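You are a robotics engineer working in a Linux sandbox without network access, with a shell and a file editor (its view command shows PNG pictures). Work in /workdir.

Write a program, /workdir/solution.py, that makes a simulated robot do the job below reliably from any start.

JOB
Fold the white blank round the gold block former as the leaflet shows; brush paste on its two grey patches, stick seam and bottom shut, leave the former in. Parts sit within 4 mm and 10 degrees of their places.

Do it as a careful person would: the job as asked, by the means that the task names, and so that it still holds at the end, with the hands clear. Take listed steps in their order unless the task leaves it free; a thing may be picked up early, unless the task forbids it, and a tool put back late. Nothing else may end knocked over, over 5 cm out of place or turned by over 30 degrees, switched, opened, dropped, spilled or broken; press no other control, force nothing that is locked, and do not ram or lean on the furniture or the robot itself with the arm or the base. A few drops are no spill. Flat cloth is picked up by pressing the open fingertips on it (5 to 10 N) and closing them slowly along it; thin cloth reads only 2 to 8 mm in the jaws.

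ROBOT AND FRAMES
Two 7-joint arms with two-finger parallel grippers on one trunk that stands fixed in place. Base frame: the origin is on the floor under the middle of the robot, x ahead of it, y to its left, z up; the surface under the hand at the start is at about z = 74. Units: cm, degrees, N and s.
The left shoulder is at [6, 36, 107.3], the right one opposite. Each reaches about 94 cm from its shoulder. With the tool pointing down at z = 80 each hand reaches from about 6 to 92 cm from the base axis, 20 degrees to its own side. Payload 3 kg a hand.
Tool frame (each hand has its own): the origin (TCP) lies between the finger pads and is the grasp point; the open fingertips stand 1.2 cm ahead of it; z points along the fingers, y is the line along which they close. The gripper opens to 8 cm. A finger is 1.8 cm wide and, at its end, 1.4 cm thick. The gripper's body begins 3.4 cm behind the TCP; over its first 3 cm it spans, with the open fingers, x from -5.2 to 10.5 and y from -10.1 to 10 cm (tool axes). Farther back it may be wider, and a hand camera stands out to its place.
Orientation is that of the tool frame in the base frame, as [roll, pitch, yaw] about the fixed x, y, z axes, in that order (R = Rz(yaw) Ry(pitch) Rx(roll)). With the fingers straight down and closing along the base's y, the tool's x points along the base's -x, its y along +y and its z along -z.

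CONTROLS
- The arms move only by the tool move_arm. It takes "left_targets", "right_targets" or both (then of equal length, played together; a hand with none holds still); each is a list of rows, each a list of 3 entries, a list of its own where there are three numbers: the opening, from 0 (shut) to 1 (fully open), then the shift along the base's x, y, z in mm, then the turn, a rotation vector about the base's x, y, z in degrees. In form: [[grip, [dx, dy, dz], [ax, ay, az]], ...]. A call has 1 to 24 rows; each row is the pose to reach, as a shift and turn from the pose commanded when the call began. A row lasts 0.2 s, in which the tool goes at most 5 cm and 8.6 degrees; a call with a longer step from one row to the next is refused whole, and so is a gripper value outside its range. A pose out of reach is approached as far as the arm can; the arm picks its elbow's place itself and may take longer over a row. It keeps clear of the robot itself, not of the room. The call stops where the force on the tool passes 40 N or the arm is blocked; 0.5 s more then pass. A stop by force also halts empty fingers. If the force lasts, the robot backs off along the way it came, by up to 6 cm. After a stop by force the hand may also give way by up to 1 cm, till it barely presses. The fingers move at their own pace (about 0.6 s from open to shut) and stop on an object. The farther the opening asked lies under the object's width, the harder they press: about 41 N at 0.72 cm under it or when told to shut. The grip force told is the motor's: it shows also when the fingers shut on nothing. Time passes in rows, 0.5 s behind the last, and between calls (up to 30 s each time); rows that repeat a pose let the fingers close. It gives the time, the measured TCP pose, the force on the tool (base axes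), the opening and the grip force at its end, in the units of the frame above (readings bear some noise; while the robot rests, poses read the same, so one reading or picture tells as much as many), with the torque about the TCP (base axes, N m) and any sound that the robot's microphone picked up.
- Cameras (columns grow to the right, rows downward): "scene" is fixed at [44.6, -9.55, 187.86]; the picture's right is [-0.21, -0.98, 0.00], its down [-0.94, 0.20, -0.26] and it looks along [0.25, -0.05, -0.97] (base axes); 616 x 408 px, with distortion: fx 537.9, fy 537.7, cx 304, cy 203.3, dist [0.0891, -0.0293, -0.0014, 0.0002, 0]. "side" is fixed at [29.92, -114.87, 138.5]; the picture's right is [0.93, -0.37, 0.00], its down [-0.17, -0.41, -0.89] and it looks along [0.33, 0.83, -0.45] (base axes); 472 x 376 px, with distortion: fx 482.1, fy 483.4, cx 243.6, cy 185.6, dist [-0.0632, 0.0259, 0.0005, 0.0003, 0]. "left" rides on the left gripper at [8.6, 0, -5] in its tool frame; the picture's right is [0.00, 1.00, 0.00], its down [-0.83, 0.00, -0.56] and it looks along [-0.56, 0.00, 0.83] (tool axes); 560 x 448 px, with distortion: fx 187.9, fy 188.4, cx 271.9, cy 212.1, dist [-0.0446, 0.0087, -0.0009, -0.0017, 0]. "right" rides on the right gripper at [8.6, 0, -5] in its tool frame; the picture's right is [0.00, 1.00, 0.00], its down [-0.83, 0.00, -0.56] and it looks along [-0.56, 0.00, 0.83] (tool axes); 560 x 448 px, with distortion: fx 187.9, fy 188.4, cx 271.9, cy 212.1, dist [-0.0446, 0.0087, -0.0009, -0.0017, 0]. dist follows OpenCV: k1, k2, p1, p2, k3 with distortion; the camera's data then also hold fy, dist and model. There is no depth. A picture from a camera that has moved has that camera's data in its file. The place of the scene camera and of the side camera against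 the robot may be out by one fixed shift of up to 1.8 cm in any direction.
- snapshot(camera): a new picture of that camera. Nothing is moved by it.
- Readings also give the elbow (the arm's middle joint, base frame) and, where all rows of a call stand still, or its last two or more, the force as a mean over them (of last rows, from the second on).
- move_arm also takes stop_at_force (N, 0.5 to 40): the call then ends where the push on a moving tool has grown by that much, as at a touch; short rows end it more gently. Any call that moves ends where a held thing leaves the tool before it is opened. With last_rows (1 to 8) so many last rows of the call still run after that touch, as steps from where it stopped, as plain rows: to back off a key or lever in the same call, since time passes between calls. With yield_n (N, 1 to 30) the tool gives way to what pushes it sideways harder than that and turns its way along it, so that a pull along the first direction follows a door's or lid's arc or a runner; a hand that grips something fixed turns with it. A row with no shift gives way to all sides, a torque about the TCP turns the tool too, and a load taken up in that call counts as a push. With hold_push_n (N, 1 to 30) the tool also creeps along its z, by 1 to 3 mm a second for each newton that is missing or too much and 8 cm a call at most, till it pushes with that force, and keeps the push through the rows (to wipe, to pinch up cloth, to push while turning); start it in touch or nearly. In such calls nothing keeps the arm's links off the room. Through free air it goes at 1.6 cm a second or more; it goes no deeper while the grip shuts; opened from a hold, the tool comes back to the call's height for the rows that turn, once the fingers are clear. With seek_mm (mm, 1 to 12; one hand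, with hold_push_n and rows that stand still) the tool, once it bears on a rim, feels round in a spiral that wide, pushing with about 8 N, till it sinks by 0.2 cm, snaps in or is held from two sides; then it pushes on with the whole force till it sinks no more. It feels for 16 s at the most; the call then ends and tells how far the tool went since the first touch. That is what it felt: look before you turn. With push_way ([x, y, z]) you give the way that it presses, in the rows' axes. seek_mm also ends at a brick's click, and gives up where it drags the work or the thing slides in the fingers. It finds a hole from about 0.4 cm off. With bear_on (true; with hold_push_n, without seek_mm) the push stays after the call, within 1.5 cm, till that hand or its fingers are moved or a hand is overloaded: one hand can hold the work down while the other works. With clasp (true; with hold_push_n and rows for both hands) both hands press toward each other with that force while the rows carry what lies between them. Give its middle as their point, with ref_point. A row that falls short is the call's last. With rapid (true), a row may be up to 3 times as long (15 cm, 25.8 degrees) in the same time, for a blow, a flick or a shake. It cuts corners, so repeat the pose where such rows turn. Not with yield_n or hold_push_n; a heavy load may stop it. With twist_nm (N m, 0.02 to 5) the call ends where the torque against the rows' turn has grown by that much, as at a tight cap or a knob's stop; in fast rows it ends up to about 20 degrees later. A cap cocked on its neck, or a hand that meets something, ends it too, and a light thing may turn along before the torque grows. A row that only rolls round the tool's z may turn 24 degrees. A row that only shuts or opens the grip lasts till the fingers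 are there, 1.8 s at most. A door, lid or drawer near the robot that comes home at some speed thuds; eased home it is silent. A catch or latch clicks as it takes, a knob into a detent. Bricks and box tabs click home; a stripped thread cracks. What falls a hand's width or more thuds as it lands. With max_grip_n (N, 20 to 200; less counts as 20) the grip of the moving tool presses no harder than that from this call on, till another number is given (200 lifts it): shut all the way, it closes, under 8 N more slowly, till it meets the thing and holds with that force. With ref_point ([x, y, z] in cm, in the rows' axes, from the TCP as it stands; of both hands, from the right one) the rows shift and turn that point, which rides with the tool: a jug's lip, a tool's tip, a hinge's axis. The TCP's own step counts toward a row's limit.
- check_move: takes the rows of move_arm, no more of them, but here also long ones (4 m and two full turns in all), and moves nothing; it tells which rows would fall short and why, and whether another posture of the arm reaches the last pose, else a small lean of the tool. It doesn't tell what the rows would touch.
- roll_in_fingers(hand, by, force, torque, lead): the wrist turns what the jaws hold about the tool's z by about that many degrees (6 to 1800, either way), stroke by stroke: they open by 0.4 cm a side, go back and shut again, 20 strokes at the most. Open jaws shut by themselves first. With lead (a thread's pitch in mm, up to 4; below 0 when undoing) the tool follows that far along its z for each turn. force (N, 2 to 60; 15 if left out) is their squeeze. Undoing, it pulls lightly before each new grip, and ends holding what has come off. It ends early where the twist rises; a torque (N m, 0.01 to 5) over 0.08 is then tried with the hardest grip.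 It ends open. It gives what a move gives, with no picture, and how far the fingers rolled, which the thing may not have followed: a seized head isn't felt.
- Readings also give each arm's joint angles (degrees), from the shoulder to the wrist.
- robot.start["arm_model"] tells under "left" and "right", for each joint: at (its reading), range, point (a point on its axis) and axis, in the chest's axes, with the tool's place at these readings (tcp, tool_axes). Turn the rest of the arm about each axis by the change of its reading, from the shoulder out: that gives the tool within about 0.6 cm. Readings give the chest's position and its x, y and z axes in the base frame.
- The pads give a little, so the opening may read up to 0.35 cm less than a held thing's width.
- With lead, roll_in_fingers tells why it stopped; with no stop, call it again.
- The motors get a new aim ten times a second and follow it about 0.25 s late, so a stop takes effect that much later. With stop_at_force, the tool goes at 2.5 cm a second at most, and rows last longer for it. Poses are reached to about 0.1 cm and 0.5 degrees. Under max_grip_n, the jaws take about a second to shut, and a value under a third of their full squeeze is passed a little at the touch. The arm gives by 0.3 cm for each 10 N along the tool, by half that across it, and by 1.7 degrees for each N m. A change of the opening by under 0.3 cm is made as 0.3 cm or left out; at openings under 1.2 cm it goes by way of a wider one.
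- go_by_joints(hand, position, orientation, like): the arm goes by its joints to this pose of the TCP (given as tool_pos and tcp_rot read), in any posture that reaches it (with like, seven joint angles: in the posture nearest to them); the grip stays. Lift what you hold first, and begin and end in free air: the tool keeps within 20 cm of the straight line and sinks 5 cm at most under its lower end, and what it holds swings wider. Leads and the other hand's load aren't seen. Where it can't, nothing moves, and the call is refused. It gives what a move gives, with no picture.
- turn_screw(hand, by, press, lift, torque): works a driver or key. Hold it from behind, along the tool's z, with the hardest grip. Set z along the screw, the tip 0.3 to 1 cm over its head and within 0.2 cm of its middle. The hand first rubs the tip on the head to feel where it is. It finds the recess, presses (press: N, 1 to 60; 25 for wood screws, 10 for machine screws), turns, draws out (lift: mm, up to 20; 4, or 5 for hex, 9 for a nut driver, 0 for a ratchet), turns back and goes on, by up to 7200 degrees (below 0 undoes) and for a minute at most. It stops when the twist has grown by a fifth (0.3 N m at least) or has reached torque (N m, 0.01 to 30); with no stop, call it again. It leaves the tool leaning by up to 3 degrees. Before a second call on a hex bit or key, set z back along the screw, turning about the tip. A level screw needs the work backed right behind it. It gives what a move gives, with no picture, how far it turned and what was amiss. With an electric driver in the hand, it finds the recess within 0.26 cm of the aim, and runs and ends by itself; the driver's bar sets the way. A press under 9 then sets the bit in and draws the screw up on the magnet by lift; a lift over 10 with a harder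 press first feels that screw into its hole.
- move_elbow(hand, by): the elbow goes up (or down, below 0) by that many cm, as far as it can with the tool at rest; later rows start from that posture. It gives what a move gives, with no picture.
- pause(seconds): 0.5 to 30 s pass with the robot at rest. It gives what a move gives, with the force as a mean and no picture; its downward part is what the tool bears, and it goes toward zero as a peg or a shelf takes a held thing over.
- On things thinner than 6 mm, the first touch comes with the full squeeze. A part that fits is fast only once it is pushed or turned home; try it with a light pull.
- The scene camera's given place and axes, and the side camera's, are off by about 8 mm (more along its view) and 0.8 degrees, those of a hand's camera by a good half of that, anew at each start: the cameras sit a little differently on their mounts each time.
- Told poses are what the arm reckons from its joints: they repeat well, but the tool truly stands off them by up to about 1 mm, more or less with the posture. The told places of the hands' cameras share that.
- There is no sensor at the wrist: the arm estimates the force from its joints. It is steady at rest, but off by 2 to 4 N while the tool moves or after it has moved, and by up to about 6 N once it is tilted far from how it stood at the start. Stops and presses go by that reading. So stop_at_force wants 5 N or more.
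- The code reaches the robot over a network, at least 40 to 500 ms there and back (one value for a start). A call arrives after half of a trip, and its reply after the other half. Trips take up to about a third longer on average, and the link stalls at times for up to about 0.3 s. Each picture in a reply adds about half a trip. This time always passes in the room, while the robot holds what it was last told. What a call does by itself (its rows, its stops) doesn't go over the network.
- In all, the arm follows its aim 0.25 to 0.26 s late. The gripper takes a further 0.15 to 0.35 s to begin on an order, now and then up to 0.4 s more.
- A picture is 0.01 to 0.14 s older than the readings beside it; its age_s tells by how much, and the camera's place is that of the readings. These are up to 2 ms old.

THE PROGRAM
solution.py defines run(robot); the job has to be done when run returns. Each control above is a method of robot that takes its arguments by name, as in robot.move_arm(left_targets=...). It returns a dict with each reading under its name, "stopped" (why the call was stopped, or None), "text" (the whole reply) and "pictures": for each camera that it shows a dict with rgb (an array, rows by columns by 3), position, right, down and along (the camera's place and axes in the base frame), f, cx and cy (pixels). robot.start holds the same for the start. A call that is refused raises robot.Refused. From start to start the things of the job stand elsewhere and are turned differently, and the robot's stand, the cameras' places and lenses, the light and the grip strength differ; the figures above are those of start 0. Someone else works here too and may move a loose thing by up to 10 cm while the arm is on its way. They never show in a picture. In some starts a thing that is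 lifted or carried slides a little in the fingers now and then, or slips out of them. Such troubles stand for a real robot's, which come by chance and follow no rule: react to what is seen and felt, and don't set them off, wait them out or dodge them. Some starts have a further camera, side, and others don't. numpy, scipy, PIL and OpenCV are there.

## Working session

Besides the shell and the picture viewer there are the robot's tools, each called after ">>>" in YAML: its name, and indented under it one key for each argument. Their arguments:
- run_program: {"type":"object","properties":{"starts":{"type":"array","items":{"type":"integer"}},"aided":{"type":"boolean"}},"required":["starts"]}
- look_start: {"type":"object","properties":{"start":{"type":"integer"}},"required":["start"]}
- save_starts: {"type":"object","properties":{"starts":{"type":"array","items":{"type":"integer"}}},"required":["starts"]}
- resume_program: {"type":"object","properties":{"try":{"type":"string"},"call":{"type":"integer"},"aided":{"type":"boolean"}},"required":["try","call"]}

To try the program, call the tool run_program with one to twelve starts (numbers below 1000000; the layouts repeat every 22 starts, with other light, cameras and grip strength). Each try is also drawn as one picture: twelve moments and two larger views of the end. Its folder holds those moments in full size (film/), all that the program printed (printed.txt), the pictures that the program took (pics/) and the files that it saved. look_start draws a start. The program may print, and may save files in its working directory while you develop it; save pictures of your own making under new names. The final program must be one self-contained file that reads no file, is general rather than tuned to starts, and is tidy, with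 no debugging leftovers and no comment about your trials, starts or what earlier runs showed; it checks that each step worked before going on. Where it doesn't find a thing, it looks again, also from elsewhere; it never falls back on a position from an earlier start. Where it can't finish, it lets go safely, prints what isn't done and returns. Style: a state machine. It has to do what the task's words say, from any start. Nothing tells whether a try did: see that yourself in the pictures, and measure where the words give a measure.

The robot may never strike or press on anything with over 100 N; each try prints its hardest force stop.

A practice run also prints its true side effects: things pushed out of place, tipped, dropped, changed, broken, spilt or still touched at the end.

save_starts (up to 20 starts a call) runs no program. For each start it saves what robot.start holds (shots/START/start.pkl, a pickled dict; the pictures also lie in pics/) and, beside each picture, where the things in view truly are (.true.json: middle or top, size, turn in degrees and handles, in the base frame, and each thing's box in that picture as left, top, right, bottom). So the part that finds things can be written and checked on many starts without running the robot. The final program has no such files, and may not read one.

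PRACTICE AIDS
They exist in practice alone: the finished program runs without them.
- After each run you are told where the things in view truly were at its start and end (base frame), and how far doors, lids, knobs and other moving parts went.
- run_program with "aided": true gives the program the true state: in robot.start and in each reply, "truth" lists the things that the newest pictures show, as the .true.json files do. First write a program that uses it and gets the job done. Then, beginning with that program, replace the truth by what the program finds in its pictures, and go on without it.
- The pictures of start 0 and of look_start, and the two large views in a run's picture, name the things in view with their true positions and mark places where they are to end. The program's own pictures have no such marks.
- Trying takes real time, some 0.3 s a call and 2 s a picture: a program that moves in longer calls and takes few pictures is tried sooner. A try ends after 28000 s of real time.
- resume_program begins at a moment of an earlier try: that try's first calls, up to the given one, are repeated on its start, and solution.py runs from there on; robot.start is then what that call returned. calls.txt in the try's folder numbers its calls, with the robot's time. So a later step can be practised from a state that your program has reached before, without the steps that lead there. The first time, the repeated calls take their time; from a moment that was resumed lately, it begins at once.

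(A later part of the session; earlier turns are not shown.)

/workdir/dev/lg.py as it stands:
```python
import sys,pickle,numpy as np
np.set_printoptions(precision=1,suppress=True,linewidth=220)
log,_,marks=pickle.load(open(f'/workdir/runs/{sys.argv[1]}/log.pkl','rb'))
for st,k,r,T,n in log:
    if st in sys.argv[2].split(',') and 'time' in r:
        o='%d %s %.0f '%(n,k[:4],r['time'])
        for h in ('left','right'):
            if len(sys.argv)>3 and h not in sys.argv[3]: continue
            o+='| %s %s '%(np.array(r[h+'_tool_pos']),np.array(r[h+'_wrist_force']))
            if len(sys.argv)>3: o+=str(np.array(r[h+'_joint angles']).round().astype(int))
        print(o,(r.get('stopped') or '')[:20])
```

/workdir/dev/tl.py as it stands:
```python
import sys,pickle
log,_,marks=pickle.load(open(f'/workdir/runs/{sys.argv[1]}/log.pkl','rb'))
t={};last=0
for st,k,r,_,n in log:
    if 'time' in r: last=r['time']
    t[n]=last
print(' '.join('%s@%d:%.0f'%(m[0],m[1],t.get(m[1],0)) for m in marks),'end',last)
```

>>> run_program:
  starts: [66,67,68,69,70,71,72,73,74,75,76]
  aided: true

```text
start 66: the program ran to its end; ended at 361 s after 155 calls; force stops 0; side effects: none; picture: runs/052_start66/film.png
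truly, at the start (base frame, cm): white bag blank middle [67.2, -24.6, 74.0], turned -131.0 degrees; gold block former middle [81.4, 3.1, 76.6], turned -22.0 degrees; white bag blank inner bottom flap middle [49.8, -29.9, 76.0], turned to 21.5 degrees (shut 90.0, open 0.0); white bag blank right tuck middle [55.2, -24.4, 74.8], turned to 24.0 degrees (shut 90.0, open 0.0); white bag blank front middle [57.1, -36.4, 75.4], turned to 8.1 degrees (shut 90.0, open 0.0); white bag blank right side middle [62.2, -30.6, 74.2], turned to 3.6 degrees (shut 90.0, open 0.0); white bag blank outer bottom flap middle [59.7, -18.2, 74.9], turned to 25.5 degrees (shut 90.0, open 0.0); top board middle [65.8, 54.2, 75.1], turned -90.0 degrees; white bag blank left tuck middle [65.2, -12.9, 75.2], turned to 24.0 degrees (shut 90.0, open 0.0); white bag blank left side middle [72.3, -18.9, 74.6], turned to 11.0 degrees (shut 90.0, open 0.0); white bag blank seam flap middle [75.1, -16.2, 75.9], turned to 22.0 degrees (shut 90.0, open 0.0); paste pot brush middle [79.9, -51.8, 80.8], turned -101.0 degrees
truly, at the end (base frame, cm): white bag blank middle [47.7, -3.7, 74.0], turned 89.0 degrees; gold block former middle [45.5, -3.6, 76.7], turned 89.0 degrees
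truly, parts that move: white bag blank inner bottom flap turns from 90 (shut) to 0 (open) degrees: 21.5 at the start, 21.5 to 88.8 on the way, 88.8 at the end; white bag blank right tuck turns from 90 (shut) to 0 (open) degrees: 24 at the start, 24 to 101.6 on the way, 88.7 at the end; white bag blank front turns from 90 (shut) to 0 (open) degrees: 8.1 at the start, 8.1 to 90.4 on the way, 90.4 at the end; white bag blank right side turns from 90 (shut) to 0 (open) degrees: 3.6 at the start, 2.2 to 91.3 on the way, 89.9 at the end; white bag blank outer bottom flap turns from 90 (shut) to 0 (open) degrees: 25.5 at the start, 22.6 to 88.5 on the way, 88.5 at the end; white bag blank left tuck turns from 90 (shut) to 0 (open) degrees: 24 at the start, 24 to 96.1 on the way, 88.6 at the end; white bag blank left side turns from 90 (shut) to 0 (open) degrees: 11 at the start, 11 to 91.4 on the way, 91.3 at the end; white bag blank seam flap turns from 90 (shut) to 0 (open) degrees: 22 at the start, 22 to 91.1 on the way, 88.5 at the end
check_paste t=195 {paste [1.   0.84]} err[ 0.03 -0.08  0.56] FinW[ 0.   10.43  0.  ] 
inspect t=357 {push -0.07 age 158.3; outer 0.91; home 0.0} err[-0.05 -0.06  0.1 ] FinW[ 0.06 10.33  0.  ] 
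The bag is folded and stuck, with the former in it.

start 67: the program ran to its end; ended at 299 s after 126 calls; force stops 0; side effects: none; picture: runs/052_start67/film.png
truly, at the start (base frame, cm): white bag blank middle [60.0, -7.2, 74.0], turned 97.0 degrees; gold block former middle [48.8, 24.0, 76.6], turned 59.0 degrees; paste pot brush middle [53.1, -34.7, 80.8], turned -69.0 degrees; paste pot middle [53.1, -34.7, 77.1], turned -69.0 degrees; white bag blank seam flap middle [60.9, -18.7, 75.9], turned to 22.0 degrees (shut 90.0, open 0.0); white bag blank left side middle [60.8, -14.8, 74.6], turned to 11.0 degrees (shut 90.0, open 0.0); blue banded bundle middle [64.5, 41.2, 75.1], turned -90.0 degrees; white bag blank front middle [58.0, 8.2, 75.4], turned to 8.1 degrees (shut 90.0, open 0.0); press board middle [50.8, 49.2, 74.8], turned -90.0 degrees; wing nut middle [74.6, 38.9, 76.0], turned 0.0 degrees; white bag blank left tuck middle [70.0, -13.6, 75.2], turned to 24.0 degrees (shut 90.0, open 0.0); red banded bundle middle [64.5, 49.2, 75.1], turned -90.0 degrees; white bag blank inner bottom flap middle [67.6, 9.3, 76.0], turned to 21.5 degrees (shut 90.0, open 0.0); wing nut middle [74.6, 45.9, 76.0], turned 0.0 degrees; white bag blank outer bottom flap middle [69.7, -6.0, 74.9], turned to 25.5 degrees (shut 90.0, open 0.0); white bag blank right side middle [58.9, 0.6, 74.2], turned to 3.6 degrees (shut 90.0, open 0.0)
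truly, at the end (base frame, cm): white bag blank middle [43.7, 1.2, 74.0], turned 90.0 degrees; gold block former middle [41.6, 1.1, 76.7], turned 90.0 degrees; paste pot brush middle [53.4, -34.8, 80.8], turned -70.0 degrees; press board middle [50.8, 49.2, 74.8], turned -90.0 degrees; paste pot middle [53.4, -34.7, 77.1], turned -69.0 degrees; red banded bundle middle [64.5, 49.2, 75.1], turned -90.0 degrees
truly, parts that move: white bag blank seam flap turns from 90 (shut) to 0 (open) degrees: 22 at the start, 22 to 90.6 on the way, 90 at the end; white bag blank left side turns from 90 (shut) to 0 (open) degrees: 11 at the start, 11 to 91.6 on the way, 89.8 at the end; white bag blank front turns from 90 (shut) to 0 (open) degrees: 8.1 at the start, 8 to 90 on the way, 88.9 at the end; white bag blank left tuck turns from 90 (shut) to 0 (open) degrees: 24 at the start, 24 to 96.9 on the way, 88.6 at the end; white bag blank inner bottom flap turns from 90 (shut) to 0 (open) degrees: 21.5 at the start, 21.5 to 88.7 on the way, 88.7 at the end; white bag blank outer bottom flap turns from 90 (shut) to 0 (open) degrees: 25.5 at the start, 22.8 to 88.3 on the way, 88.3 at the end; white bag blank right side turns from 90 (shut) to 0 (open) degrees: 3.6 at the start, 2.1 to 91.3 on the way, 91.3 at the end; white bag blank right tuck turns from 90 (shut) to 0 (open) degrees: 24 at the start, 24 to 96.9 on the way, 88.6 at the end
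check_paste t=134 {paste [1.   0.84]} err[ 0.09 -0.2   0.41] FinW[-0.   10.33  0.  ] 
inspect t=295 {push 0.14 age 160.0; outer 0.91; home 0.06} err[-0.02 -0.26 -0.38] FinW[-0.1  10.23  0.  ] 
The bag is folded and stuck, with the former in it.

start 68: the program ran to its end; ended at 597 s after 259 calls; force stops 0; side effects: none; picture: runs/052_start68/film.png
truly, at the start (base frame, cm): white bag blank middle [68.5, -21.2, 74.0], turned -113.0 degrees; gold block former middle [73.0, 1.2, 76.6], turned 95.0 degrees; white bag blank front middle [62.5, -35.4, 75.4], turned to 8.1 degrees (shut 90.0, open 0.0); white bag blank inner bottom flap middle [53.6, -31.5, 76.0], turned to 21.5 degrees (shut 90.0, open 0.0); white bag blank right tuck middle [57.0, -24.6, 74.8], turned to 24.0 degrees (shut 90.0, open 0.0); white bag blank right side middle [65.6, -28.4, 74.2], turned to 3.6 degrees (shut 90.0, open 0.0); white bag blank outer bottom flap middle [59.5, -17.3, 74.9], turned to 25.5 degrees (shut 90.0, open 0.0); blue banded bundle middle [79.5, 26.2, 75.1], turned -90.0 degrees; paste pot brush middle [80.3, -48.9, 80.8], turned -96.0 degrees; white bag blank left tuck middle [63.0, -10.6, 75.2], turned to 24.0 degrees (shut 90.0, open 0.0); press board middle [65.8, 34.2, 74.8], turned -90.0 degrees; white bag blank left side middle [71.7, -14.2, 74.6], turned to 11.0 degrees (shut 90.0, open 0.0); white bag blank seam flap middle [73.5, -10.7, 75.9], turned to 22.0 degrees (shut 90.0, open 0.0); paste pot middle [80.3, -48.9, 77.1], turned -96.0 degrees; red banded bundle middle [79.5, 34.2, 75.1], turned -90.0 degrees; wing nut middle [89.6, 23.9, 76.0], turned 0.0 degrees
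truly, at the end (base frame, cm): white bag blank middle [47.9, -0.2, 74.0], turned 90.0 degrees; gold block former middle [45.7, -0.3, 76.7], turned 90.0 degrees
truly, parts that move: white bag blank front turns from 90 (shut) to 0 (open) degrees: 8.1 at the start, 8 to 91.9 on the way, 54.7 at the end; white bag blank inner bottom flap turns from 90 (shut) to 0 (open) degrees: 21.5 at the start, 21.5 to 21.5 on the way, 21.5 at the end; white bag blank right tuck turns from 90 (shut) to 0 (open) degrees: 24 at the start, 24 to 24 on the way, 24 at the end; white bag blank right side turns from 90 (shut) to 0 (open) degrees: 3.6 at the start, 2 to 91.4 on the way, 49.8 at the end; white bag blank outer bottom flap turns from 90 (shut) to 0 (open) degrees: 25.5 at the start, 22.3 to 25.5 on the way, 22.7 at the end; white bag blank left tuck turns from 90 (shut) to 0 (open) degrees: 24 at the start, 19.1 to 24 on the way, 21.2 at the end; white bag blank left side turns from 90 (shut) to 0 (open) degrees: 11 at the start, 8.6 to 90.6 on the way, 50.7 at the end; white bag blank seam flap turns from 90 (shut) to 0 (open) degrees: 22 at the start, 22 to 92 on the way, 53.6 at the end
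   TEXT 77 ['stopped in row 18 (right hand): the held thing left the tool; the commanded pose is now the measured one']
stroke: the move ended early: stopped in row 18 (right hand): the held thing left the tool; the commanded pose is now the measured one
find_brush t=176 {brush [58.38 -4.52 76.34] 293.42 11.12} true [58.2, -4.1, 76.1] 100
find_brush t=231 {brush [68.48 -7.95 76.13] 179.79 13.63} true [69.0, -8.0, 76.1] 103
check_paste: the blank is not to be seen
check_paste t=270 err[-1.75 -1.25 -5.63] FinW[ 0.01 10.14  0.  ] 
check_paste t=417 {paste [1.   0.84]} err[-0.03  0.02 -0.22] FinW[-0.06 10.33 -1.  ] 
press_seam: the blank is not to be seen
press_seam t=475 err[-0.23  0.12 -0.22] FinW[-0.06 10.33  0.  ] f=54 ls=51 rs=50 sf=54
review t=490 {stages [0.38 0.52 0.84 0.4  0.2  0.32]} err[-0.12  0.03 -0.58] FinW[-0.06 10.33  0.  ] f=54 ibf=22 ls=51 lt=21 obf=23 rs=50 rt=24 sf=54
press_seam: the blank is not to be seen
press_seam t=524 err[-0.18  0.03  0.42] FinW[-0.   10.33  0.  ] f=54 ls=51 rs=50 sf=54
review t=539 {stages [0.47 0.51 0.84 0.32 0.26 0.27]} err[ 0.03  0.01 -0.12] FinW[-0.   10.33  0.  ] f=54 ibf=22 ls=51 lt=21 obf=23 rs=50 rt=24 sf=54
press_seam: the blank is not to be seen
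press_seam t=573 err[-0.27  0.01 -0.12] FinW[-0.1  10.33  0.  ] f=55 ls=51 rs=50 sf=54
review t=588 {stages [0.3  0.39 0.82 0.22 0.39 0.31]} err[-0.05 -0.06 -0.24] FinW[-0.1  10.33  0.  ] f=55 ibf=22 ls=51 lt=21 obf=23 rs=50 rt=24 sf=54
Not done: sticking the seam, sticking the bottom

start 69: the program ran to its end; ended at 383 s after 157 calls; force stops 0; side effects: none; picture: runs/052_start69/film.png
truly, at the start (base frame, cm): white bag blank middle [75.5, -9.7, 74.0], turned -68.0 degrees; gold block former middle [79.8, 15.1, 76.6], turned 117.0 degrees; white bag blank outer bottom flap middle [66.4, -13.3, 74.9], turned to 25.5 degrees (shut 90.0, open 0.0); white bag blank right tuck middle [69.8, -20.3, 74.8], turned to 24.0 degrees (shut 90.0, open 0.0); white bag blank inner bottom flap middle [72.3, -27.5, 76.0], turned to 21.5 degrees (shut 90.0, open 0.0); white bag blank left tuck middle [64.1, -6.1, 75.2], turned to 24.0 degrees (shut 90.0, open 0.0); paste pot brush middle [74.8, -38.1, 80.8], turned -57.0 degrees; top board middle [70.8, 69.2, 75.1], turned -90.0 degrees; paste pot middle [74.8, -38.1, 77.1], turned -57.0 degrees; white bag blank right side middle [78.5, -16.9, 74.2], turned to 3.6 degrees (shut 90.0, open 0.0); white bag blank front middle [81.3, -24.0, 75.4], turned to 8.1 degrees (shut 90.0, open 0.0); white bag blank left side middle [72.7, -2.5, 74.6], turned to 11.0 degrees (shut 90.0, open 0.0); white bag blank seam flap middle [71.6, 1.2, 75.9], turned to 22.0 degrees (shut 90.0, open 0.0); press board middle [70.8, 44.2, 74.8], turned -90.0 degrees; press bed middle [84.5, 69.2, 83.1], turned -90.0 degrees
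truly, at the end (base frame, cm): white bag blank middle [48.7, -0.7, 74.0], turned 88.0 degrees; gold block former middle [46.6, -0.7, 76.7], turned 88.0 degrees
truly, parts that move: white bag blank outer bottom flap turns from 90 (shut) to 0 (open) degrees: 25.5 at the start, 22.8 to 90.5 on the way, 90.5 at the end; white bag blank right tuck turns from 90 (shut) to 0 (open) degrees: 24 at the start, 24 to 102.5 on the way, 89.3 at the end; white bag blank inner bottom flap turns from 90 (shut) to 0 (open) degrees: 21.5 at the start, 21.5 to 91.7 on the way, 89.9 at the end; white bag blank left tuck turns from 90 (shut) to 0 (open) degrees: 24 at the start, 24 to 101.6 on the way, 89.2 at the end; white bag blank right side turns from 90 (shut) to 0 (open) degrees: 3.6 at the start, 2.2 to 91.4 on the way, 91.2 at the end; white bag blank front turns from 90 (shut) to 0 (open) degrees: 8.1 at the start, 8 to 88.3 on the way, 88.3 at the end; white bag blank left side turns from 90 (shut) to 0 (open) degrees: 11 at the start, 11 to 90.2 on the way, 90 at the end; white bag blank seam flap turns from 90 (shut) to 0 (open) degrees: 22 at the start, 22 to 92 on the way, 87.9 at the end
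check_paste t=209 {paste [1.   0.72]} err[0.11 0.   0.35] FinW[-0.04 10.33  0.  ] 
inspect t=378 {push -0.12 age 166.6; outer 0.9; home 0.06} err[-0.06  0.01  0.25] FinW[-0.07 10.23  0.  ] 
The bag is folded and stuck, with the former in it.

start 70: the program ran to its end; ended at 410 s after 168 calls; force stops 0; side effects: none; picture: runs/052_start70/film.png
truly, at the start (base frame, cm): white bag blank middle [74.0, -14.8, 74.0], turned -110.0 degrees; gold block former middle [87.0, 7.8, 76.6], turned 93.0 degrees; white bag blank inner bottom flap middle [59.7, -26.0, 76.0], turned to 21.5 degrees (shut 90.0, open 0.0); white bag blank right tuck middle [62.7, -18.9, 74.8], turned to 24.0 degrees (shut 90.0, open 0.0); white bag blank outer bottom flap middle [64.7, -11.5, 74.9], turned to 25.5 degrees (shut 90.0, open 0.0); white bag blank front middle [68.8, -29.3, 75.4], turned to 8.1 degrees (shut 90.0, open 0.0); white bag blank right side middle [71.5, -22.2, 74.2], turned to 3.6 degrees (shut 90.0, open 0.0); white bag blank left tuck middle [67.8, -4.5, 75.2], turned to 24.0 degrees (shut 90.0, open 0.0); press board middle [70.8, 34.2, 74.8], turned -90.0 degrees; white bag blank left side middle [76.7, -7.6, 74.6], turned to 11.0 degrees (shut 90.0, open 0.0); white bag blank seam flap middle [78.3, -4.0, 75.9], turned to 22.0 degrees (shut 90.0, open 0.0); blue banded bundle middle [84.5, 26.2, 75.1], turned -90.0 degrees; paste pot brush middle [75.1, -49.6, 80.8], turned -74.0 degrees; paste pot middle [75.1, -49.6, 77.1], turned -74.0 degrees; red banded bundle middle [84.5, 34.2, 75.1], turned -90.0 degrees
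truly, at the end (base frame, cm): white bag blank middle [49.0, -0.9, 74.0], turned 90.0 degrees; gold block former middle [46.8, -1.0, 76.7], turned 90.0 degrees
truly, parts that move: white bag blank inner bottom flap turns from 90 (shut) to 0 (open) degrees: 21.5 at the start, 21.5 to 89.2 on the way, 89.2 at the end; white bag blank right tuck turns from 90 (shut) to 0 (open) degrees: 24 at the start, 24 to 100.3 on the way, 88.8 at the end; white bag blank outer bottom flap turns from 90 (shut) to 0 (open) degrees: 25.5 at the start, 22.8 to 89.4 on the way, 89.4 at the end; white bag blank front turns from 90 (shut) to 0 (open) degrees: 8.1 at the start, 8 to 89 on the way, 88.9 at the end; white bag blank right side turns from 90 (shut) to 0 (open) degrees: 3.6 at the start, 2.2 to 91.3 on the way, 90.8 at the end; white bag blank left tuck turns from 90 (shut) to 0 (open) degrees: 24 at the start, 24 to 97.2 on the way, 88.8 at the end; white bag blank left side turns from 90 (shut) to 0 (open) degrees: 11 at the start, 11 to 90.5 on the way, 90.3 at the end; white bag blank seam flap turns from 90 (shut) to 0 (open) degrees: 22 at the start, 22 to 91.9 on the way, 88.1 at the end
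check_paste t=235 {paste [1.   0.88]} err[-0.26 -0.09 -0.36] FinW[-0.06 10.43  0.  ] 
inspect t=405 {push -0.01 age 167.1; outer 0.93; home 0.08} err[-0.2  -0.18 -0.12] FinW[-0.1  10.33  0.  ] 
The bag is folded and stuck, with the former in it.

start 71: the program ran to its end; ended at 408 s after 163 calls; force stops 0; side effects: none; picture: runs/052_start71/film.png
truly, at the start (base frame, cm): white bag blank middle [72.8, -30.0, 74.0], turned 158.0 degrees; gold block former middle [81.5, 6.8, 76.6], turned -157.0 degrees; white bag blank front middle [58.4, -24.4, 75.4], turned to 8.1 degrees (shut 90.0, open 0.0); top board middle [65.8, 59.2, 75.1], turned -90.0 degrees; paste pot brush middle [61.1, -48.0, 80.8], turned -104.0 degrees; white bag blank inner bottom flap middle [62.1, -15.4, 76.0], turned to 21.5 degrees (shut 90.0, open 0.0); white bag blank right side middle [65.5, -27.3, 74.2], turned to 3.6 degrees (shut 90.0, open 0.0); paste pot middle [61.1, -48.0, 77.1], turned -104.0 degrees; white bag blank right tuck middle [69.0, -18.6, 74.8], turned to 24.0 degrees (shut 90.0, open 0.0); press board middle [65.8, 34.2, 74.8], turned -90.0 degrees; press bed middle [79.5, 59.2, 83.1], turned -90.0 degrees; white bag blank outer bottom flap middle [76.4, -20.9, 74.9], turned to 25.5 degrees (shut 90.0, open 0.0)
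truly, at the end (base frame, cm): white bag blank middle [47.5, -0.6, 74.0], turned 90.0 degrees; gold block former middle [45.3, -0.6, 76.7], turned 90.0 degrees; paste pot brush middle [61.1, -48.1, 80.8], turned -105.0 degrees; paste pot middle [61.1, -48.0, 77.1], turned -104.0 degrees
truly, parts that move: white bag blank front turns from 90 (shut) to 0 (open) degrees: 8.1 at the start, 8 to 89.5 on the way, 89.3 at the end; white bag blank inner bottom flap turns from 90 (shut) to 0 (open) degrees: 21.5 at the start, 21.5 to 88.8 on the way, 88.8 at the end; white bag blank right side turns from 90 (shut) to 0 (open) degrees: 3.6 at the start, 2.2 to 91.3 on the way, 91 at the end; white bag blank right tuck turns from 90 (shut) to 0 (open) degrees: 24 at the start, 24 to 100.2 on the way, 88.6 at the end; white bag blank outer bottom flap turns from 90 (shut) to 0 (open) degrees: 25.5 at the start, 22.7 to 88.4 on the way, 88.4 at the end; white bag blank left tuck turns from 90 (shut) to 0 (open) degrees: 24 at the start, 24 to 94.7 on the way, 88.6 at the end; white bag blank left side turns from 90 (shut) to 0 (open) degrees: 11 at the start, 11 to 91.2 on the way, 90 at the end; white bag blank seam flap turns from 90 (shut) to 0 (open) degrees: 22 at the start, 22 to 92 on the way, 89.7 at the end
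check_paste t=231 {paste [1.   0.84]} err[ 0.04 -0.23  0.3 ] FinW[-0.1  10.33  0.  ] 
inspect t=402 {push -0.0 age 168.5; outer 0.87; home 0.04} err[ 0.01 -0.21 -0.49] FinW[-0.   10.33  0.  ] 
The bag is folded and stuck, with the former in it.

start 72: the program ran to its end; ended at 388 s after 141 calls; force stops 0; side effects: none; picture: runs/052_start72/film.png
truly, at the start (base frame, cm): white bag blank middle [67.8, -21.5, 74.0], turned -91.0 degrees; gold block former middle [62.0, 8.7, 76.6], turned -32.0 degrees; white bag blank inner bottom flap middle [57.7, -36.7, 76.0], turned to 21.5 degrees (shut 90.0, open 0.0); white bag blank right tuck middle [58.4, -29.0, 74.8], turned to 24.0 degrees (shut 90.0, open 0.0); white bag blank outer bottom flap middle [57.9, -21.3, 74.9], turned to 25.5 degrees (shut 90.0, open 0.0); paste pot brush middle [64.0, -46.7, 80.8], turned -66.0 degrees; blue banded bundle middle [74.5, 31.2, 75.1], turned -90.0 degrees; white bag blank seam flap middle [68.5, -10.0, 75.9], turned to 22.0 degrees (shut 90.0, open 0.0); white bag blank left tuck middle [58.7, -13.7, 75.2], turned to 24.0 degrees (shut 90.0, open 0.0); paste pot middle [64.0, -46.7, 77.1], turned -66.0 degrees; white bag blank front middle [67.5, -37.0, 75.4], turned to 8.1 degrees (shut 90.0, open 0.0); wing nut middle [84.6, 28.9, 76.0], turned 0.0 degrees; white bag blank right side middle [67.7, -29.4, 74.2], turned to 3.6 degrees (shut 90.0, open 0.0); press board middle [60.8, 39.2, 74.8], turned -90.0 degrees; red banded bundle middle [74.5, 39.2, 75.1], turned -90.0 degrees; white bag blank left side middle [68.1, -13.9, 74.6], turned to 11.0 degrees (shut 90.0, open 0.0)
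truly, at the end (base frame, cm): white bag blank middle [47.7, -0.5, 74.0], turned 90.0 degrees; gold block former middle [45.5, -0.5, 76.7], turned 90.0 degrees; paste pot brush middle [64.1, -46.7, 80.8], turned -66.0 degrees; press board middle [60.8, 39.2, 74.8], turned -90.0 degrees; paste pot middle [64.0, -46.7, 77.1], turned -66.0 degrees
truly, parts that move: white bag blank inner bottom flap turns from 90 (shut) to 0 (open) degrees: 21.5 at the start, 21.5 to 89.1 on the way, 89 at the end; white bag blank right tuck turns from 90 (shut) to 0 (open) degrees: 24 at the start, 24 to 103.4 on the way, 88.7 at the end; white bag blank outer bottom flap turns from 90 (shut) to 0 (open) degrees: 25.5 at the start, 22.8 to 89.3 on the way, 88.8 at the end; white bag blank seam flap turns from 90 (shut) to 0 (open) degrees: 22 at the start, 22 to 92 on the way, 89.7 at the end; white bag blank left tuck turns from 90 (shut) to 0 (open) degrees: 24 at the start, 24 to 99.9 on the way, 88.7 at the end; white bag blank front turns from 90 (shut) to 0 (open) degrees: 8.1 at the start, 7.6 to 89.9 on the way, 89.7 at the end; white bag blank right side turns from 90 (shut) to 0 (open) degrees: 3.6 at the start, 2 to 91.3 on the way, 90.6 at the end; white bag blank left side turns from 90 (shut) to 0 (open) degrees: 11 at the start, 11 to 90.3 on the way, 90.1 at the end
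check_paste t=199 {paste [0.96 0.84]} err[ 0.01  0.02 -0.29] FinW[-0.06 10.43  0.  ] 
inspect t=382 {push -0.01 age 180.3; outer 0.95; home 0.05} err[0.07 0.02 0.18] FinW[-0.   10.33  0.  ] 
The bag is folded and stuck, with the former in it.

start 73: the program ran to its end; ended at 350 s after 145 calls; force stops 0; side effects: none; picture: runs/052_start73/film.png
truly, at the start (base frame, cm): white bag blank middle [64.8, -5.6, 74.0], turned -100.0 degrees; gold block former middle [61.9, 23.2, 76.6], turned -103.0 degrees; white bag blank front middle [62.1, -20.9, 75.4], turned to 8.1 degrees (shut 90.0, open 0.0); white bag blank right side middle [63.6, -13.3, 74.2], turned to 3.6 degrees (shut 90.0, open 0.0); white bag blank inner bottom flap middle [52.6, -19.1, 76.0], turned to 21.5 degrees (shut 90.0, open 0.0); paste pot brush middle [85.4, -28.5, 80.8], turned -87.0 degrees; white bag blank right tuck middle [54.4, -11.6, 74.8], turned to 24.0 degrees (shut 90.0, open 0.0); paste pot middle [85.4, -28.5, 77.1], turned -87.0 degrees; white bag blank outer bottom flap middle [55.1, -3.9, 74.9], turned to 25.5 degrees (shut 90.0, open 0.0); white bag blank left side middle [66.3, 1.9, 74.6], turned to 11.0 degrees (shut 90.0, open 0.0); white bag blank left tuck middle [57.1, 3.5, 75.2], turned to 24.0 degrees (shut 90.0, open 0.0); white bag blank seam flap middle [67.3, 5.7, 75.9], turned to 22.0 degrees (shut 90.0, open 0.0); press board middle [65.8, 49.2, 74.8], turned -90.0 degrees; leaflet middle [97.9, 1.7, 87.3], turned -104.0 degrees; medium former middle [89.2, -57.5, 94.9], turned -90.0 degrees
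truly, at the end (base frame, cm): white bag blank middle [48.1, 5.0, 74.0], turned 90.0 degrees; gold block former middle [45.9, 4.9, 76.7], turned 90.0 degrees
truly, parts that move: white bag blank front turns from 90 (shut) to 0 (open) degrees: 8.1 at the start, 8.1 to 89.5 on the way, 89.2 at the end; white bag blank right side turns from 90 (shut) to 0 (open) degrees: 3.6 at the start, 2.5 to 91.3 on the way, 91 at the end; white bag blank inner bottom flap turns from 90 (shut) to 0 (open) degrees: 21.5 at the start, 21.5 to 89.3 on the way, 89.3 at the end; white bag blank right tuck turns from 90 (shut) to 0 (open) degrees: 24 at the start, 24 to 106.3 on the way, 88.9 at the end; white bag blank outer bottom flap turns from 90 (shut) to 0 (open) degrees: 25.5 at the start, 22.7 to 89.8 on the way, 89.8 at the end; white bag blank left side turns from 90 (shut) to 0 (open) degrees: 11 at the start, 11 to 90.9 on the way, 89.9 at the end; white bag blank left tuck turns from 90 (shut) to 0 (open) degrees: 24 at the start, 24 to 100.5 on the way, 88.9 at the end; white bag blank seam flap turns from 90 (shut) to 0 (open) degrees: 22 at the start, 22 to 91.1 on the way, 89.9 at the end
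check_paste t=180 {paste [1.   0.84]} err[-0.12 -0.07  0.46] FinW[ 0.   10.23  0.  ] 
inspect t=345 {push -0.17 age 163.2; outer 0.93; home 0.0} err[-0.13  0.01  0.11] FinW[-0.1  10.33  0.  ] 
The bag is folded and stuck, with the former in it.

start 74: the program ran to its end; ended at 566 s after 255 calls; force stops 0; side effects: none; picture: runs/052_start74/film.png
truly, at the start (base frame, cm): white bag blank middle [65.6, -19.4, 74.0], turned -175.0 degrees; gold block former middle [62.4, 17.7, 76.6], turned 99.0 degrees; white bag blank front middle [50.1, -20.7, 75.4], turned to 8.1 degrees (shut 90.0, open 0.0); white bag blank right side middle [57.8, -20.2, 74.2], turned to 3.6 degrees (shut 90.0, open 0.0); paste pot brush middle [69.9, -44.7, 80.8], turned -116.0 degrees; white bag blank inner bottom flap middle [49.5, -11.0, 76.0], turned to 21.5 degrees (shut 90.0, open 0.0); white bag blank right tuck middle [57.2, -10.8, 74.8], turned to 24.0 degrees (shut 90.0, open 0.0); paste pot middle [69.9, -44.7, 77.1], turned -116.0 degrees; white bag blank left side middle [73.2, -19.0, 74.6], turned to 11.0 degrees (shut 90.0, open 0.0); white bag blank outer bottom flap middle [64.8, -9.6, 74.9], turned to 25.5 degrees (shut 90.0, open 0.0); white bag blank seam flap middle [77.1, -19.0, 75.9], turned to 22.0 degrees (shut 90.0, open 0.0); white bag blank left tuck middle [72.4, -9.6, 75.2], turned to 24.0 degrees (shut 90.0, open 0.0); leaflet middle [88.1, -27.2, 87.3], turned -96.0 degrees; blue banded bundle middle [69.5, 31.2, 75.1], turned -90.0 degrees; wing nut middle [79.6, 28.9, 76.0], turned 0.0 degrees; press board middle [55.8, 39.2, 74.8], turned -90.0 degrees
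truly, at the end (base frame, cm): white bag blank middle [48.1, -0.7, 74.0], turned 91.0 degrees; gold block former middle [45.7, -0.8, 76.7], turned 91.0 degrees; press board middle [55.8, 39.2, 74.8], turned -90.0 degrees; top board middle [55.8, 64.2, 75.1], turned -90.0 degrees
truly, parts that move: white bag blank front turns from 90 (shut) to 0 (open) degrees: 8.1 at the start, 8 to 92.7 on the way, 55.3 at the end; white bag blank right side turns from 90 (shut) to 0 (open) degrees: 3.6 at the start, 2.2 to 91.3 on the way, 49.9 at the end; white bag blank inner bottom flap turns from 90 (shut) to 0 (open) degrees: 21.5 at the start, 21.5 to 21.5 on the way, 21.5 at the end; white bag blank right tuck turns from 90 (shut) to 0 (open) degrees: 24 at the start, 24 to 24 on the way, 24 at the end; white bag blank left side turns from 90 (shut) to 0 (open) degrees: 11 at the start, 11 to 90 on the way, 50.9 at the end; white bag blank outer bottom flap turns from 90 (shut) to 0 (open) degrees: 25.5 at the start, 22.7 to 25.5 on the way, 22.7 at the end; white bag blank seam flap turns from 90 (shut) to 0 (open) degrees: 22 at the start, 22 to 92 on the way, 53.6 at the end; white bag blank left tuck turns from 90 (shut) to 0 (open) degrees: 24 at the start, 24 to 24 on the way, 24 at the end
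   TEXT 77 ['stopped in row 10 (right hand): the held thing left the tool; the commanded pose is now the measured one']
dip: the move ended early: stopped in row 10 (right hand): the held thing left the tool; the commanded pose is now the measured one
find_brush t=162 {brush [ 69.46 -31.12  76.19] 472.15 14.02} true [69.7, -31.5, 76.1] 103
   TEXT 95 ['stopped in row 4 (right hand): the held thing left the tool; the commanded pose is now the measured one']
move_brush: the move ended early: stopped in row 4 (right hand): the held thing left the tool; the commanded pose is now the measured one
find_brush t=205 {brush [ 67.18 -24.44  76.21] 325.26 14.22} true [66.9, -24.1, 76.1] 103
   TEXT 114 ['stopped in row 4 (right hand): the held thing left the tool; the commanded pose is now the measured one']
move_brush: the move ended early: stopped in row 4 (right hand): the held thing left the tool; the commanded pose is now the measured one
find_brush t=241 {brush [ 66.2  -23.93  76.18] 325.26 14.33} true [65.9, -23.6, 76.1] 103
find_brush t=286 {brush [ 63.51 -24.37  76.13] 45.1 14.05} true [63.2, -24.6, 76.1] 103
check_paste t=324 {paste [1.  0.8]} err[-0.01  0.04  0.56] FinW[-0.06 10.53  0.  ] 
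check_paste t=391 {paste [1.  0.8]} err[0.02 0.02 0.58] FinW[-0.06 10.53  0.  ] 
press_seam: the blank is not to be seen
press_seam t=448 err[-0.08  0.02  0.58] FinW[-0.06 10.43  0.  ] f=54 ls=51 rs=50 sf=54
review t=463 {stages [0.37 0.49 0.9  0.32 0.19 0.19]} err[-0.11 -0.05  0.05] FinW[-0.06 10.43  0.  ] f=54 ibf=22 ls=51 lt=24 obf=23 rs=50 rt=24 sf=54
press_seam: the blank is not to be seen
press_seam t=496 err[-0.21  0.05  0.05] FinW[-0.06 10.53  0.  ] f=55 ls=51 rs=50 sf=54
review t=510 {stages [0.43 0.54 0.92 0.2  0.23 0.25]} err[-0.05  0.06  0.06] FinW[-0.06 10.53  0.  ] f=55 ibf=22 ls=51 lt=24 obf=23 rs=50 rt=24 sf=54
press_seam: the blank is not to be seen
press_seam t=544 err[-0.25  0.06  0.06] FinW[-0.06 10.53  0.  ] f=55 ls=51 rs=50 sf=54
review t=558 {stages [0.45 0.61 0.97 0.18 0.3  0.15]} err[-0.15  0.07  0.02] FinW[-0.06 10.53  0.  ] f=55 ibf=22 ls=51 lt=24 obf=23 rs=50 rt=24 sf=54
Not done: sticking the seam, sticking the bottom

start 75: the program ran to its end; ended at 349 s after 128 calls; force stops 0; side effects: none; picture: runs/052_start75/film.png
truly, at the start (base frame, cm): white bag blank middle [55.8, -16.5, 74.0], turned 56.0 degrees; gold block former middle [56.3, 11.4, 76.6], turned -27.0 degrees; paste pot brush middle [56.6, -37.7, 80.8], turned -103.0 degrees; paste pot middle [56.6, -37.7, 77.1], turned -103.0 degrees; white bag blank seam flap middle [48.9, -25.8, 75.9], turned to 22.0 degrees (shut 90.0, open 0.0); white bag blank left tuck middle [59.2, -28.0, 75.2], turned to 24.0 degrees (shut 90.0, open 0.0); white bag blank left side middle [51.3, -22.8, 74.6], turned to 11.0 degrees (shut 90.0, open 0.0); white bag blank outer bottom flap middle [63.9, -22.0, 74.9], turned to 25.5 degrees (shut 90.0, open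 0.0); white bag blank right tuck middle [67.7, -15.3, 74.8], turned to 24.0 degrees (shut 90.0, open 0.0); white bag blank right side middle [60.0, -10.0, 74.2], turned to 3.6 degrees (shut 90.0, open 0.0); white bag blank front middle [64.4, -3.7, 75.4], turned to 8.1 degrees (shut 90.0, open 0.0); leaflet middle [83.8, -20.2, 87.3], turned -95.0 degrees; white bag blank inner bottom flap middle [72.4, -9.2, 76.0], turned to 21.5 degrees (shut 90.0, open 0.0); blue banded bundle middle [69.5, 31.2, 75.1], turned -90.0 degrees; press board middle [55.8, 39.2, 74.8], turned -90.0 degrees; wing nut middle [79.6, 28.9, 76.0], turned 0.0 degrees
truly, at the end (base frame, cm): white bag blank middle [44.7, -0.9, 74.0], turned 88.0 degrees; gold block former middle [42.5, -0.9, 76.7], turned 88.0 degrees; paste pot brush middle [56.8, -37.7, 80.8], turned -104.0 degrees; paste pot middle [56.7, -37.7, 77.1], turned -103.0 degrees; press board middle [55.8, 39.2, 74.8], turned -90.0 degrees; top board middle [55.8, 64.2, 75.1], turned -90.0 degrees
truly, parts that move: white bag blank seam flap turns from 90 (shut) to 0 (open) degrees: 22 at the start, 22 to 90.1 on the way, 89.4 at the end; white bag blank left tuck turns from 90 (shut) to 0 (open) degrees: 24 at the start, 24 to 98.9 on the way, 88.6 at the end; white bag blank left side turns from 90 (shut) to 0 (open) degrees: 11 at the start, 11 to 91.9 on the way, 90.4 at the end; white bag blank outer bottom flap turns from 90 (shut) to 0 (open) degrees: 25.5 at the start, 22.8 to 88.3 on the way, 88.3 at the end; white bag blank right tuck turns from 90 (shut) to 0 (open) degrees: 24 at the start, 24 to 99.6 on the way, 88.6 at the end; white bag blank right side turns from 90 (shut) to 0 (open) degrees: 3.6 at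 the start, 2.1 to 91.1 on the way, 90.8 at the end; white bag blank front turns from 90 (shut) to 0 (open) degrees: 8.1 at the start, 8 to 90 on the way, 89.4 at the end; white bag blank inner bottom flap turns from 90 (shut) to 0 (open) degrees: 21.5 at the start, 21.5 to 88.7 on the way, 88.7 at the end
check_paste t=166 {paste [1.   0.84]} err[ 0.1  -0.08 -0.05] FinW[ 0.1  10.33  0.  ] 
inspect t=344 {push 0.09 age 174.2; outer 0.92; home 0.12} err[ 0.15 -0.1   0.23] FinW[-0.08 10.33  0.  ] 
The bag is folded and stuck, with the former in it.

start 76: the program ran to its end; ended at 344 s after 129 calls; force stops 0; side effects: none; picture: runs/052_start76/film.png
truly, at the start (base frame, cm): white bag blank middle [69.9, -0.3, 74.0], turned 91.0 degrees; gold block former middle [47.1, 14.0, 76.6], turned -29.0 degrees; blue banded bundle middle [69.5, 41.2, 75.1], turned -90.0 degrees; press board middle [55.8, 49.2, 74.8], turned -90.0 degrees; white bag blank front middle [69.5, 15.2, 75.4], turned to 8.1 degrees (shut 90.0, open 0.0); paste pot brush middle [76.5, -31.4, 80.8], turned -116.0 degrees; white bag blank seam flap middle [69.6, -11.8, 75.9], turned to 22.0 degrees (shut 90.0, open 0.0); red banded bundle middle [69.5, 49.2, 75.1], turned -90.0 degrees; wing nut middle [79.6, 38.9, 76.0], turned 0.0 degrees; white bag blank left side middle [69.9, -8.0, 74.6], turned to 11.0 degrees (shut 90.0, open 0.0); white bag blank inner bottom flap middle [79.2, 15.3, 76.0], turned to 21.5 degrees (shut 90.0, open 0.0); white bag blank right side middle [69.6, 7.5, 74.2], turned to 3.6 degrees (shut 90.0, open 0.0); paste pot middle [76.5, -31.4, 77.1], turned -116.0 degrees; white bag blank left tuck middle [79.2, -7.6, 75.2], turned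 to 24.0 degrees (shut 90.0, open 0.0); wing nut middle [79.6, 45.9, 76.0], turned 0.0 degrees; leaflet middle [92.4, -10.5, 87.3], turned -91.0 degrees
truly, at the end (base frame, cm): white bag blank middle [47.7, 2.1, 74.0], turned 90.0 degrees; gold block former middle [45.5, 2.0, 76.7], turned 90.0 degrees; press board middle [55.8, 49.2, 74.8], turned -90.0 degrees
truly, parts that move: white bag blank front turns from 90 (shut) to 0 (open) degrees: 8.1 at the start, 8 to 89.3 on the way, 89.2 at the end; white bag blank seam flap turns from 90 (shut) to 0 (open) degrees: 22 at the start, 22 to 91.9 on the way, 89.6 at the end; white bag blank left side turns from 90 (shut) to 0 (open) degrees: 11 at the start, 11 to 90.5 on the way, 90.1 at the end; white bag blank inner bottom flap turns from 90 (shut) to 0 (open) degrees: 21.5 at the start, 21.5 to 89.3 on the way, 89.3 at the end; white bag blank right side turns from 90 (shut) to 0 (open) degrees: 3.6 at the start, 2.4 to 91.3 on the way, 91 at the end; white bag blank left tuck turns from 90 (shut) to 0 (open) degrees: 24 at the start, 24 to 97 on the way, 88.9 at the end; white bag blank outer bottom flap turns from 90 (shut) to 0 (open) degrees: 25.5 at the start, 22.4 to 89.8 on the way, 89.8 at the end; white bag blank right tuck turns from 90 (shut) to 0 (open) degrees: 24 at the start, 24 to 98.6 on the way, 88.9 at the end
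check_paste t=162 {paste [1.  0.8]} err[ 0.01 -0.13  0.66] FinW[-0.   10.23  0.  ] 
inspect t=339 {push 0.11 age 173.6; outer 0.96; home -0.01} err[-0.15 -0.07  0.25] FinW[-0.1  10.33  0.  ] 
The bag is folded and stuck, with the former in it.
```

```bash
cd /workdir; for r in 052_start68 052_start74 051_start58 051_start57; do echo $r; python3 dev/tl.py $r; done; python3 dev/lg.py 052_start68 fold_front,press_seam | head -12;  python3 dev/lg.py 052_start74 fold_front,press_seam | head -12; python3 dev/lg.py 052_start73 fold_front,press_seam | head -12
```

```text
052_start68
survey@0:0 choose@24:49 seat@24:49 choose@44:91 seat@44:91 choose@59:112 take_brush@59:112 stroke@67:127 dip@73:142 stroke@76:152 retreat@77:156 find_brush@77:156 move_brush@89:176 find_brush@98:209 lift_brush@110:231 dip@116:248 check_paste@123:262 retreat@126:270 survey@126:270 choose@152:323 seat@152:323 choose@169:350 take_brush@169:350 stroke@176:362 dip@181:377 stroke@184:386 dip@189:398 check_paste@194:410 fold_wall@197:417 fold_front@205:442 press_seam@211:467 retreat@214:475 review@215:479 fold_front@221:490 press_seam@228:516 retreat@231:524 review@232:528 fold_front@238:539 press_seam@245:565 retreat@248:573 review@249:577 end 596.9
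052_start74
survey@0:0 choose@24:45 seat@24:45 choose@42:79 seat@42:79 choose@55:96 take_brush@55:96 stroke@63:108 dip@68:122 stroke@71:131 dip@76:142 retreat@77:145 find_brush@77:145 move_brush@89:162 retreat@95:184 find_brush@96:186 move_brush@108:205 retreat@114:219 find_brush@115:221 move_brush@127:241 find_brush@134:264 lift_brush@146:286 dip@152:302 check_paste@159:316 take_brush@162:324 stroke@173:341 dip@178:355 stroke@181:363 dip@185:374 check_paste@190:386 fold_wall@193:391 fold_front@200:415 press_seam@207:440 retreat@210:448 review@211:452 fold_front@217:463 press_seam@224:488 retreat@227:496 review@228:500 fold_front@234:510 press_seam@241:536 retreat@244:544 review@245:547 end 566.0
051_start58
survey@0:0 choose@24:45 seat@24:45 choose@44:87 take_brush@44:87 stroke@52:102 dip@58:117 retreat@59:121 find_brush@59:121 move_brush@71:140 find_brush@80:166 lift_brush@92:185 dip@99:202 check_paste@105:215 take_brush@108:223 stroke@118:240 dip@123:251 check_paste@128:263 take_brush@131:268 stroke@142:286 dip@148:303 stroke@151:311 dip@156:323 check_paste@161:335 fold_wall@164:340 fold_front@171:363 press_seam@177:386 fold_tucks@180:394 fold_inner@194:436 fold_outer@200:455 press_bottom@204:467 inspect@213:495 end 504.7
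051_start57
survey@0:0 choose@24:47 seat@24:47 choose@41:79 take_brush@41:79 stroke@48:91 retreat@49:94 find_brush@49:94 move_brush@61:114 retreat@67:134 find_brush@68:136 move_brush@80:160 find_brush@89:193 lift_brush@101:212 dip@106:225 check_paste@113:239 retreat@116:247 survey@116:247 choose@142:296 seat@142:296 choose@160:322 seat@160:322 choose@175:343 take_brush@175:343 stroke@183:355 dip@189:371 stroke@192:380 dip@196:391 check_paste@201:403 fold_wall@204:410 fold_front@212:436 press_seam@219:461 fold_tucks@222:469 fold_inner@236:512 fold_outer@243:533 press_bottom@246:544 inspect@255:573 end 583.6
206 move 446 | [50.1 23.1 75.8] [ 0.1 -1.9 -0.1] | [ 45.6 -13.4  77.4] [-1.4  0.4 -0.7]  
207 move 451 | [50.2  9.1 86.9] [ 0.2  0.5 -0.6] | [45.6 -7.3 78.2] [-2.2 -0.7 -1. ]  
208 move 456 | [50.4 -3.6 82. ] [-0.1 -1.8  1.9] | [45.6 -7.3 78.2] [-1.9 -0.8 -1.1]  
209 move 458 | [50.4 -3.9 81.2] [ 0.7  3.8 11.1] | [45.6 -7.3 78.2] [-2.  -1.  -1.1]  
210 paus 464 | [50.4 -3.9 81.2] [ 1.2  3.3 10.9] | [45.6 -7.3 78.2] [-2.1 -1.3 -1. ]  
211 move 467 | [50.4 -3.9 81.2] [ 1.6  3.4 10.6] | [ 45.7 -16.4  80.8] [-2.7  1.2 -1.2]  
212 move 472 | [45.5 -4.1 81. ] [-0.4 -0.7 10. ] | [ 45.7 -16.4  80.8] [-2.8  1.  -1. ]  
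213 move 475 | [45.7 12.6 86.2] [ 0.8 -0.3 -0.5] | [ 49.2 -11.4  88.2] [-2.  -1.1 -0.9]  
222 move 493 | [50.3 23.2 75.8] [ 0.5 -1.4  2. ] | [ 45.6 -13.3  77.3] [-2.  -0.9  0.2]  
223 move 494 | [50.2 23.2 75.8] [ 0.6 -1.3  1.8] | [ 45.6 -13.2  77.5] [-1.9 -0.8 -0.5]  
224 move 500 | [50.4  9.2 86.8] [ 0.2 -1.2 -1.2] | [45.6 -7.1 78.3] [-2.9 -0.8 -0.1]  
225 move 505 | [50.5 -3.5 82. ] [0.6 0.3 2.1] | [45.6 -7.1 78.3] [-3.  -0.7  0.1]  
201 move 418 | [50.1 22.8 75.8] [ 1.4 -1.8  0.7] | [ 46.  -13.7  77.4] [ 0.5  1.7 -0.1]  
202 move 419 | [49.9 22.9 75.8] [ 1.  -0.3  1.8] | [ 46.  -13.7  77.4] [ 0.6  1.7 -0.2]  
203 move 424 | [50.2  8.9 86.9] [0.6 0.4 0.9] | [45.8 -7.6 78.2] [ 0.9  0.1 -1.1]  
204 move 429 | [50.6 -3.8 82. ] [ 0.5 -1.2  4. ] | [45.8 -7.6 78.2] [ 1.2  0.3 -0.7]  
205 move 431 | [50.7 -4.1 81.2] [0.2 0.3 7.4] | [45.8 -7.6 78.2] [ 1.1  0.4 -0.4]  
206 paus 437 | [50.7 -4.1 81.2] [0.2 0.4 7.8] | [45.8 -7.6 78.2] [ 1.1  0.5 -0.4]  
207 move 440 | [50.7 -4.1 81.2] [0.  1.  8.2] | [ 46.  -16.7  80.8] [ 1.1  2.7 -0.8]  
208 move 445 | [45.7 -4.4 81. ] [ 0.6 -1.9 10.3] | [ 46.  -16.7  80.8] [ 1.   2.8 -0.8]  
209 move 448 | [45.6 12.3 86.2] [ 1.7 -2.2  1.8] | [ 49.4 -11.7  88. ] [0.5 2.1 2.2]  
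218 move 466 | [50.2 22.9 75.9] [ 0.3 -1.   1.8] | [ 45.9 -13.6  77.3] [ 1.4  2.4 -1.5]  
219 move 467 | [50.2 22.9 75.9] [-0.2 -0.9  1.5] | [ 45.9 -13.6  77.4] [ 1.2  1.9 -1.2]  
220 move 473 | [50.4  8.8 86.9] [0.5 0.  1.2] | [45.8 -7.5 78.2] [ 1.4  1.5 -0.4]  
97 move 206 | [50.5 28.8 75.9] [0.9 0.2 0.2] | [45.6 -7.7 77.5] [-1.7 -2.1  0.9]  
98 move 207 | [50.4 28.7 75.8] [0.9 0.1 0.4] | [45.7 -7.6 77.3] [-0.8 -3.3  0.6]  
99 move 212 | [50.5 14.8 86.7] [ 0.5 -0.3  0. ] | [45.7 -1.5 78.2] [-2.3 -4.4  2. ]  
100 move 218 | [50.6  2.1 81.9] [-0.6  1.1  0.1] | [45.7 -1.5 78.2] [-0.8 -5.   1.5]  
101 move 219 | [50.6  1.8 81.2] [-1.6  2.9 10.2] | [45.7 -1.5 78.2] [-0.8 -5.9  1.7]  
102 paus 226 | [50.6  1.8 81.2] [-0.9  2.4  9.9] | [45.7 -1.5 78.2] [-0.8 -6.6  1.7]  
103 move 228 | [50.6  1.8 81.2] [-0.2  0.8  9.3] | [ 45.8 -10.7  80.8] [-3.3 -4.1  0.4]  
104 move 233 | [45.6  1.6 81.2] [-1.2  0.1 14.7] | [ 45.8 -10.7  80.8] [-3.8 -4.   0. ]  
105 move 236 | [45.9 18.2 86.1] [ 2.2 -1.5 -0.7] | [49.3 -5.6 88.2] [-1.7 -3.4  1.2]  
```

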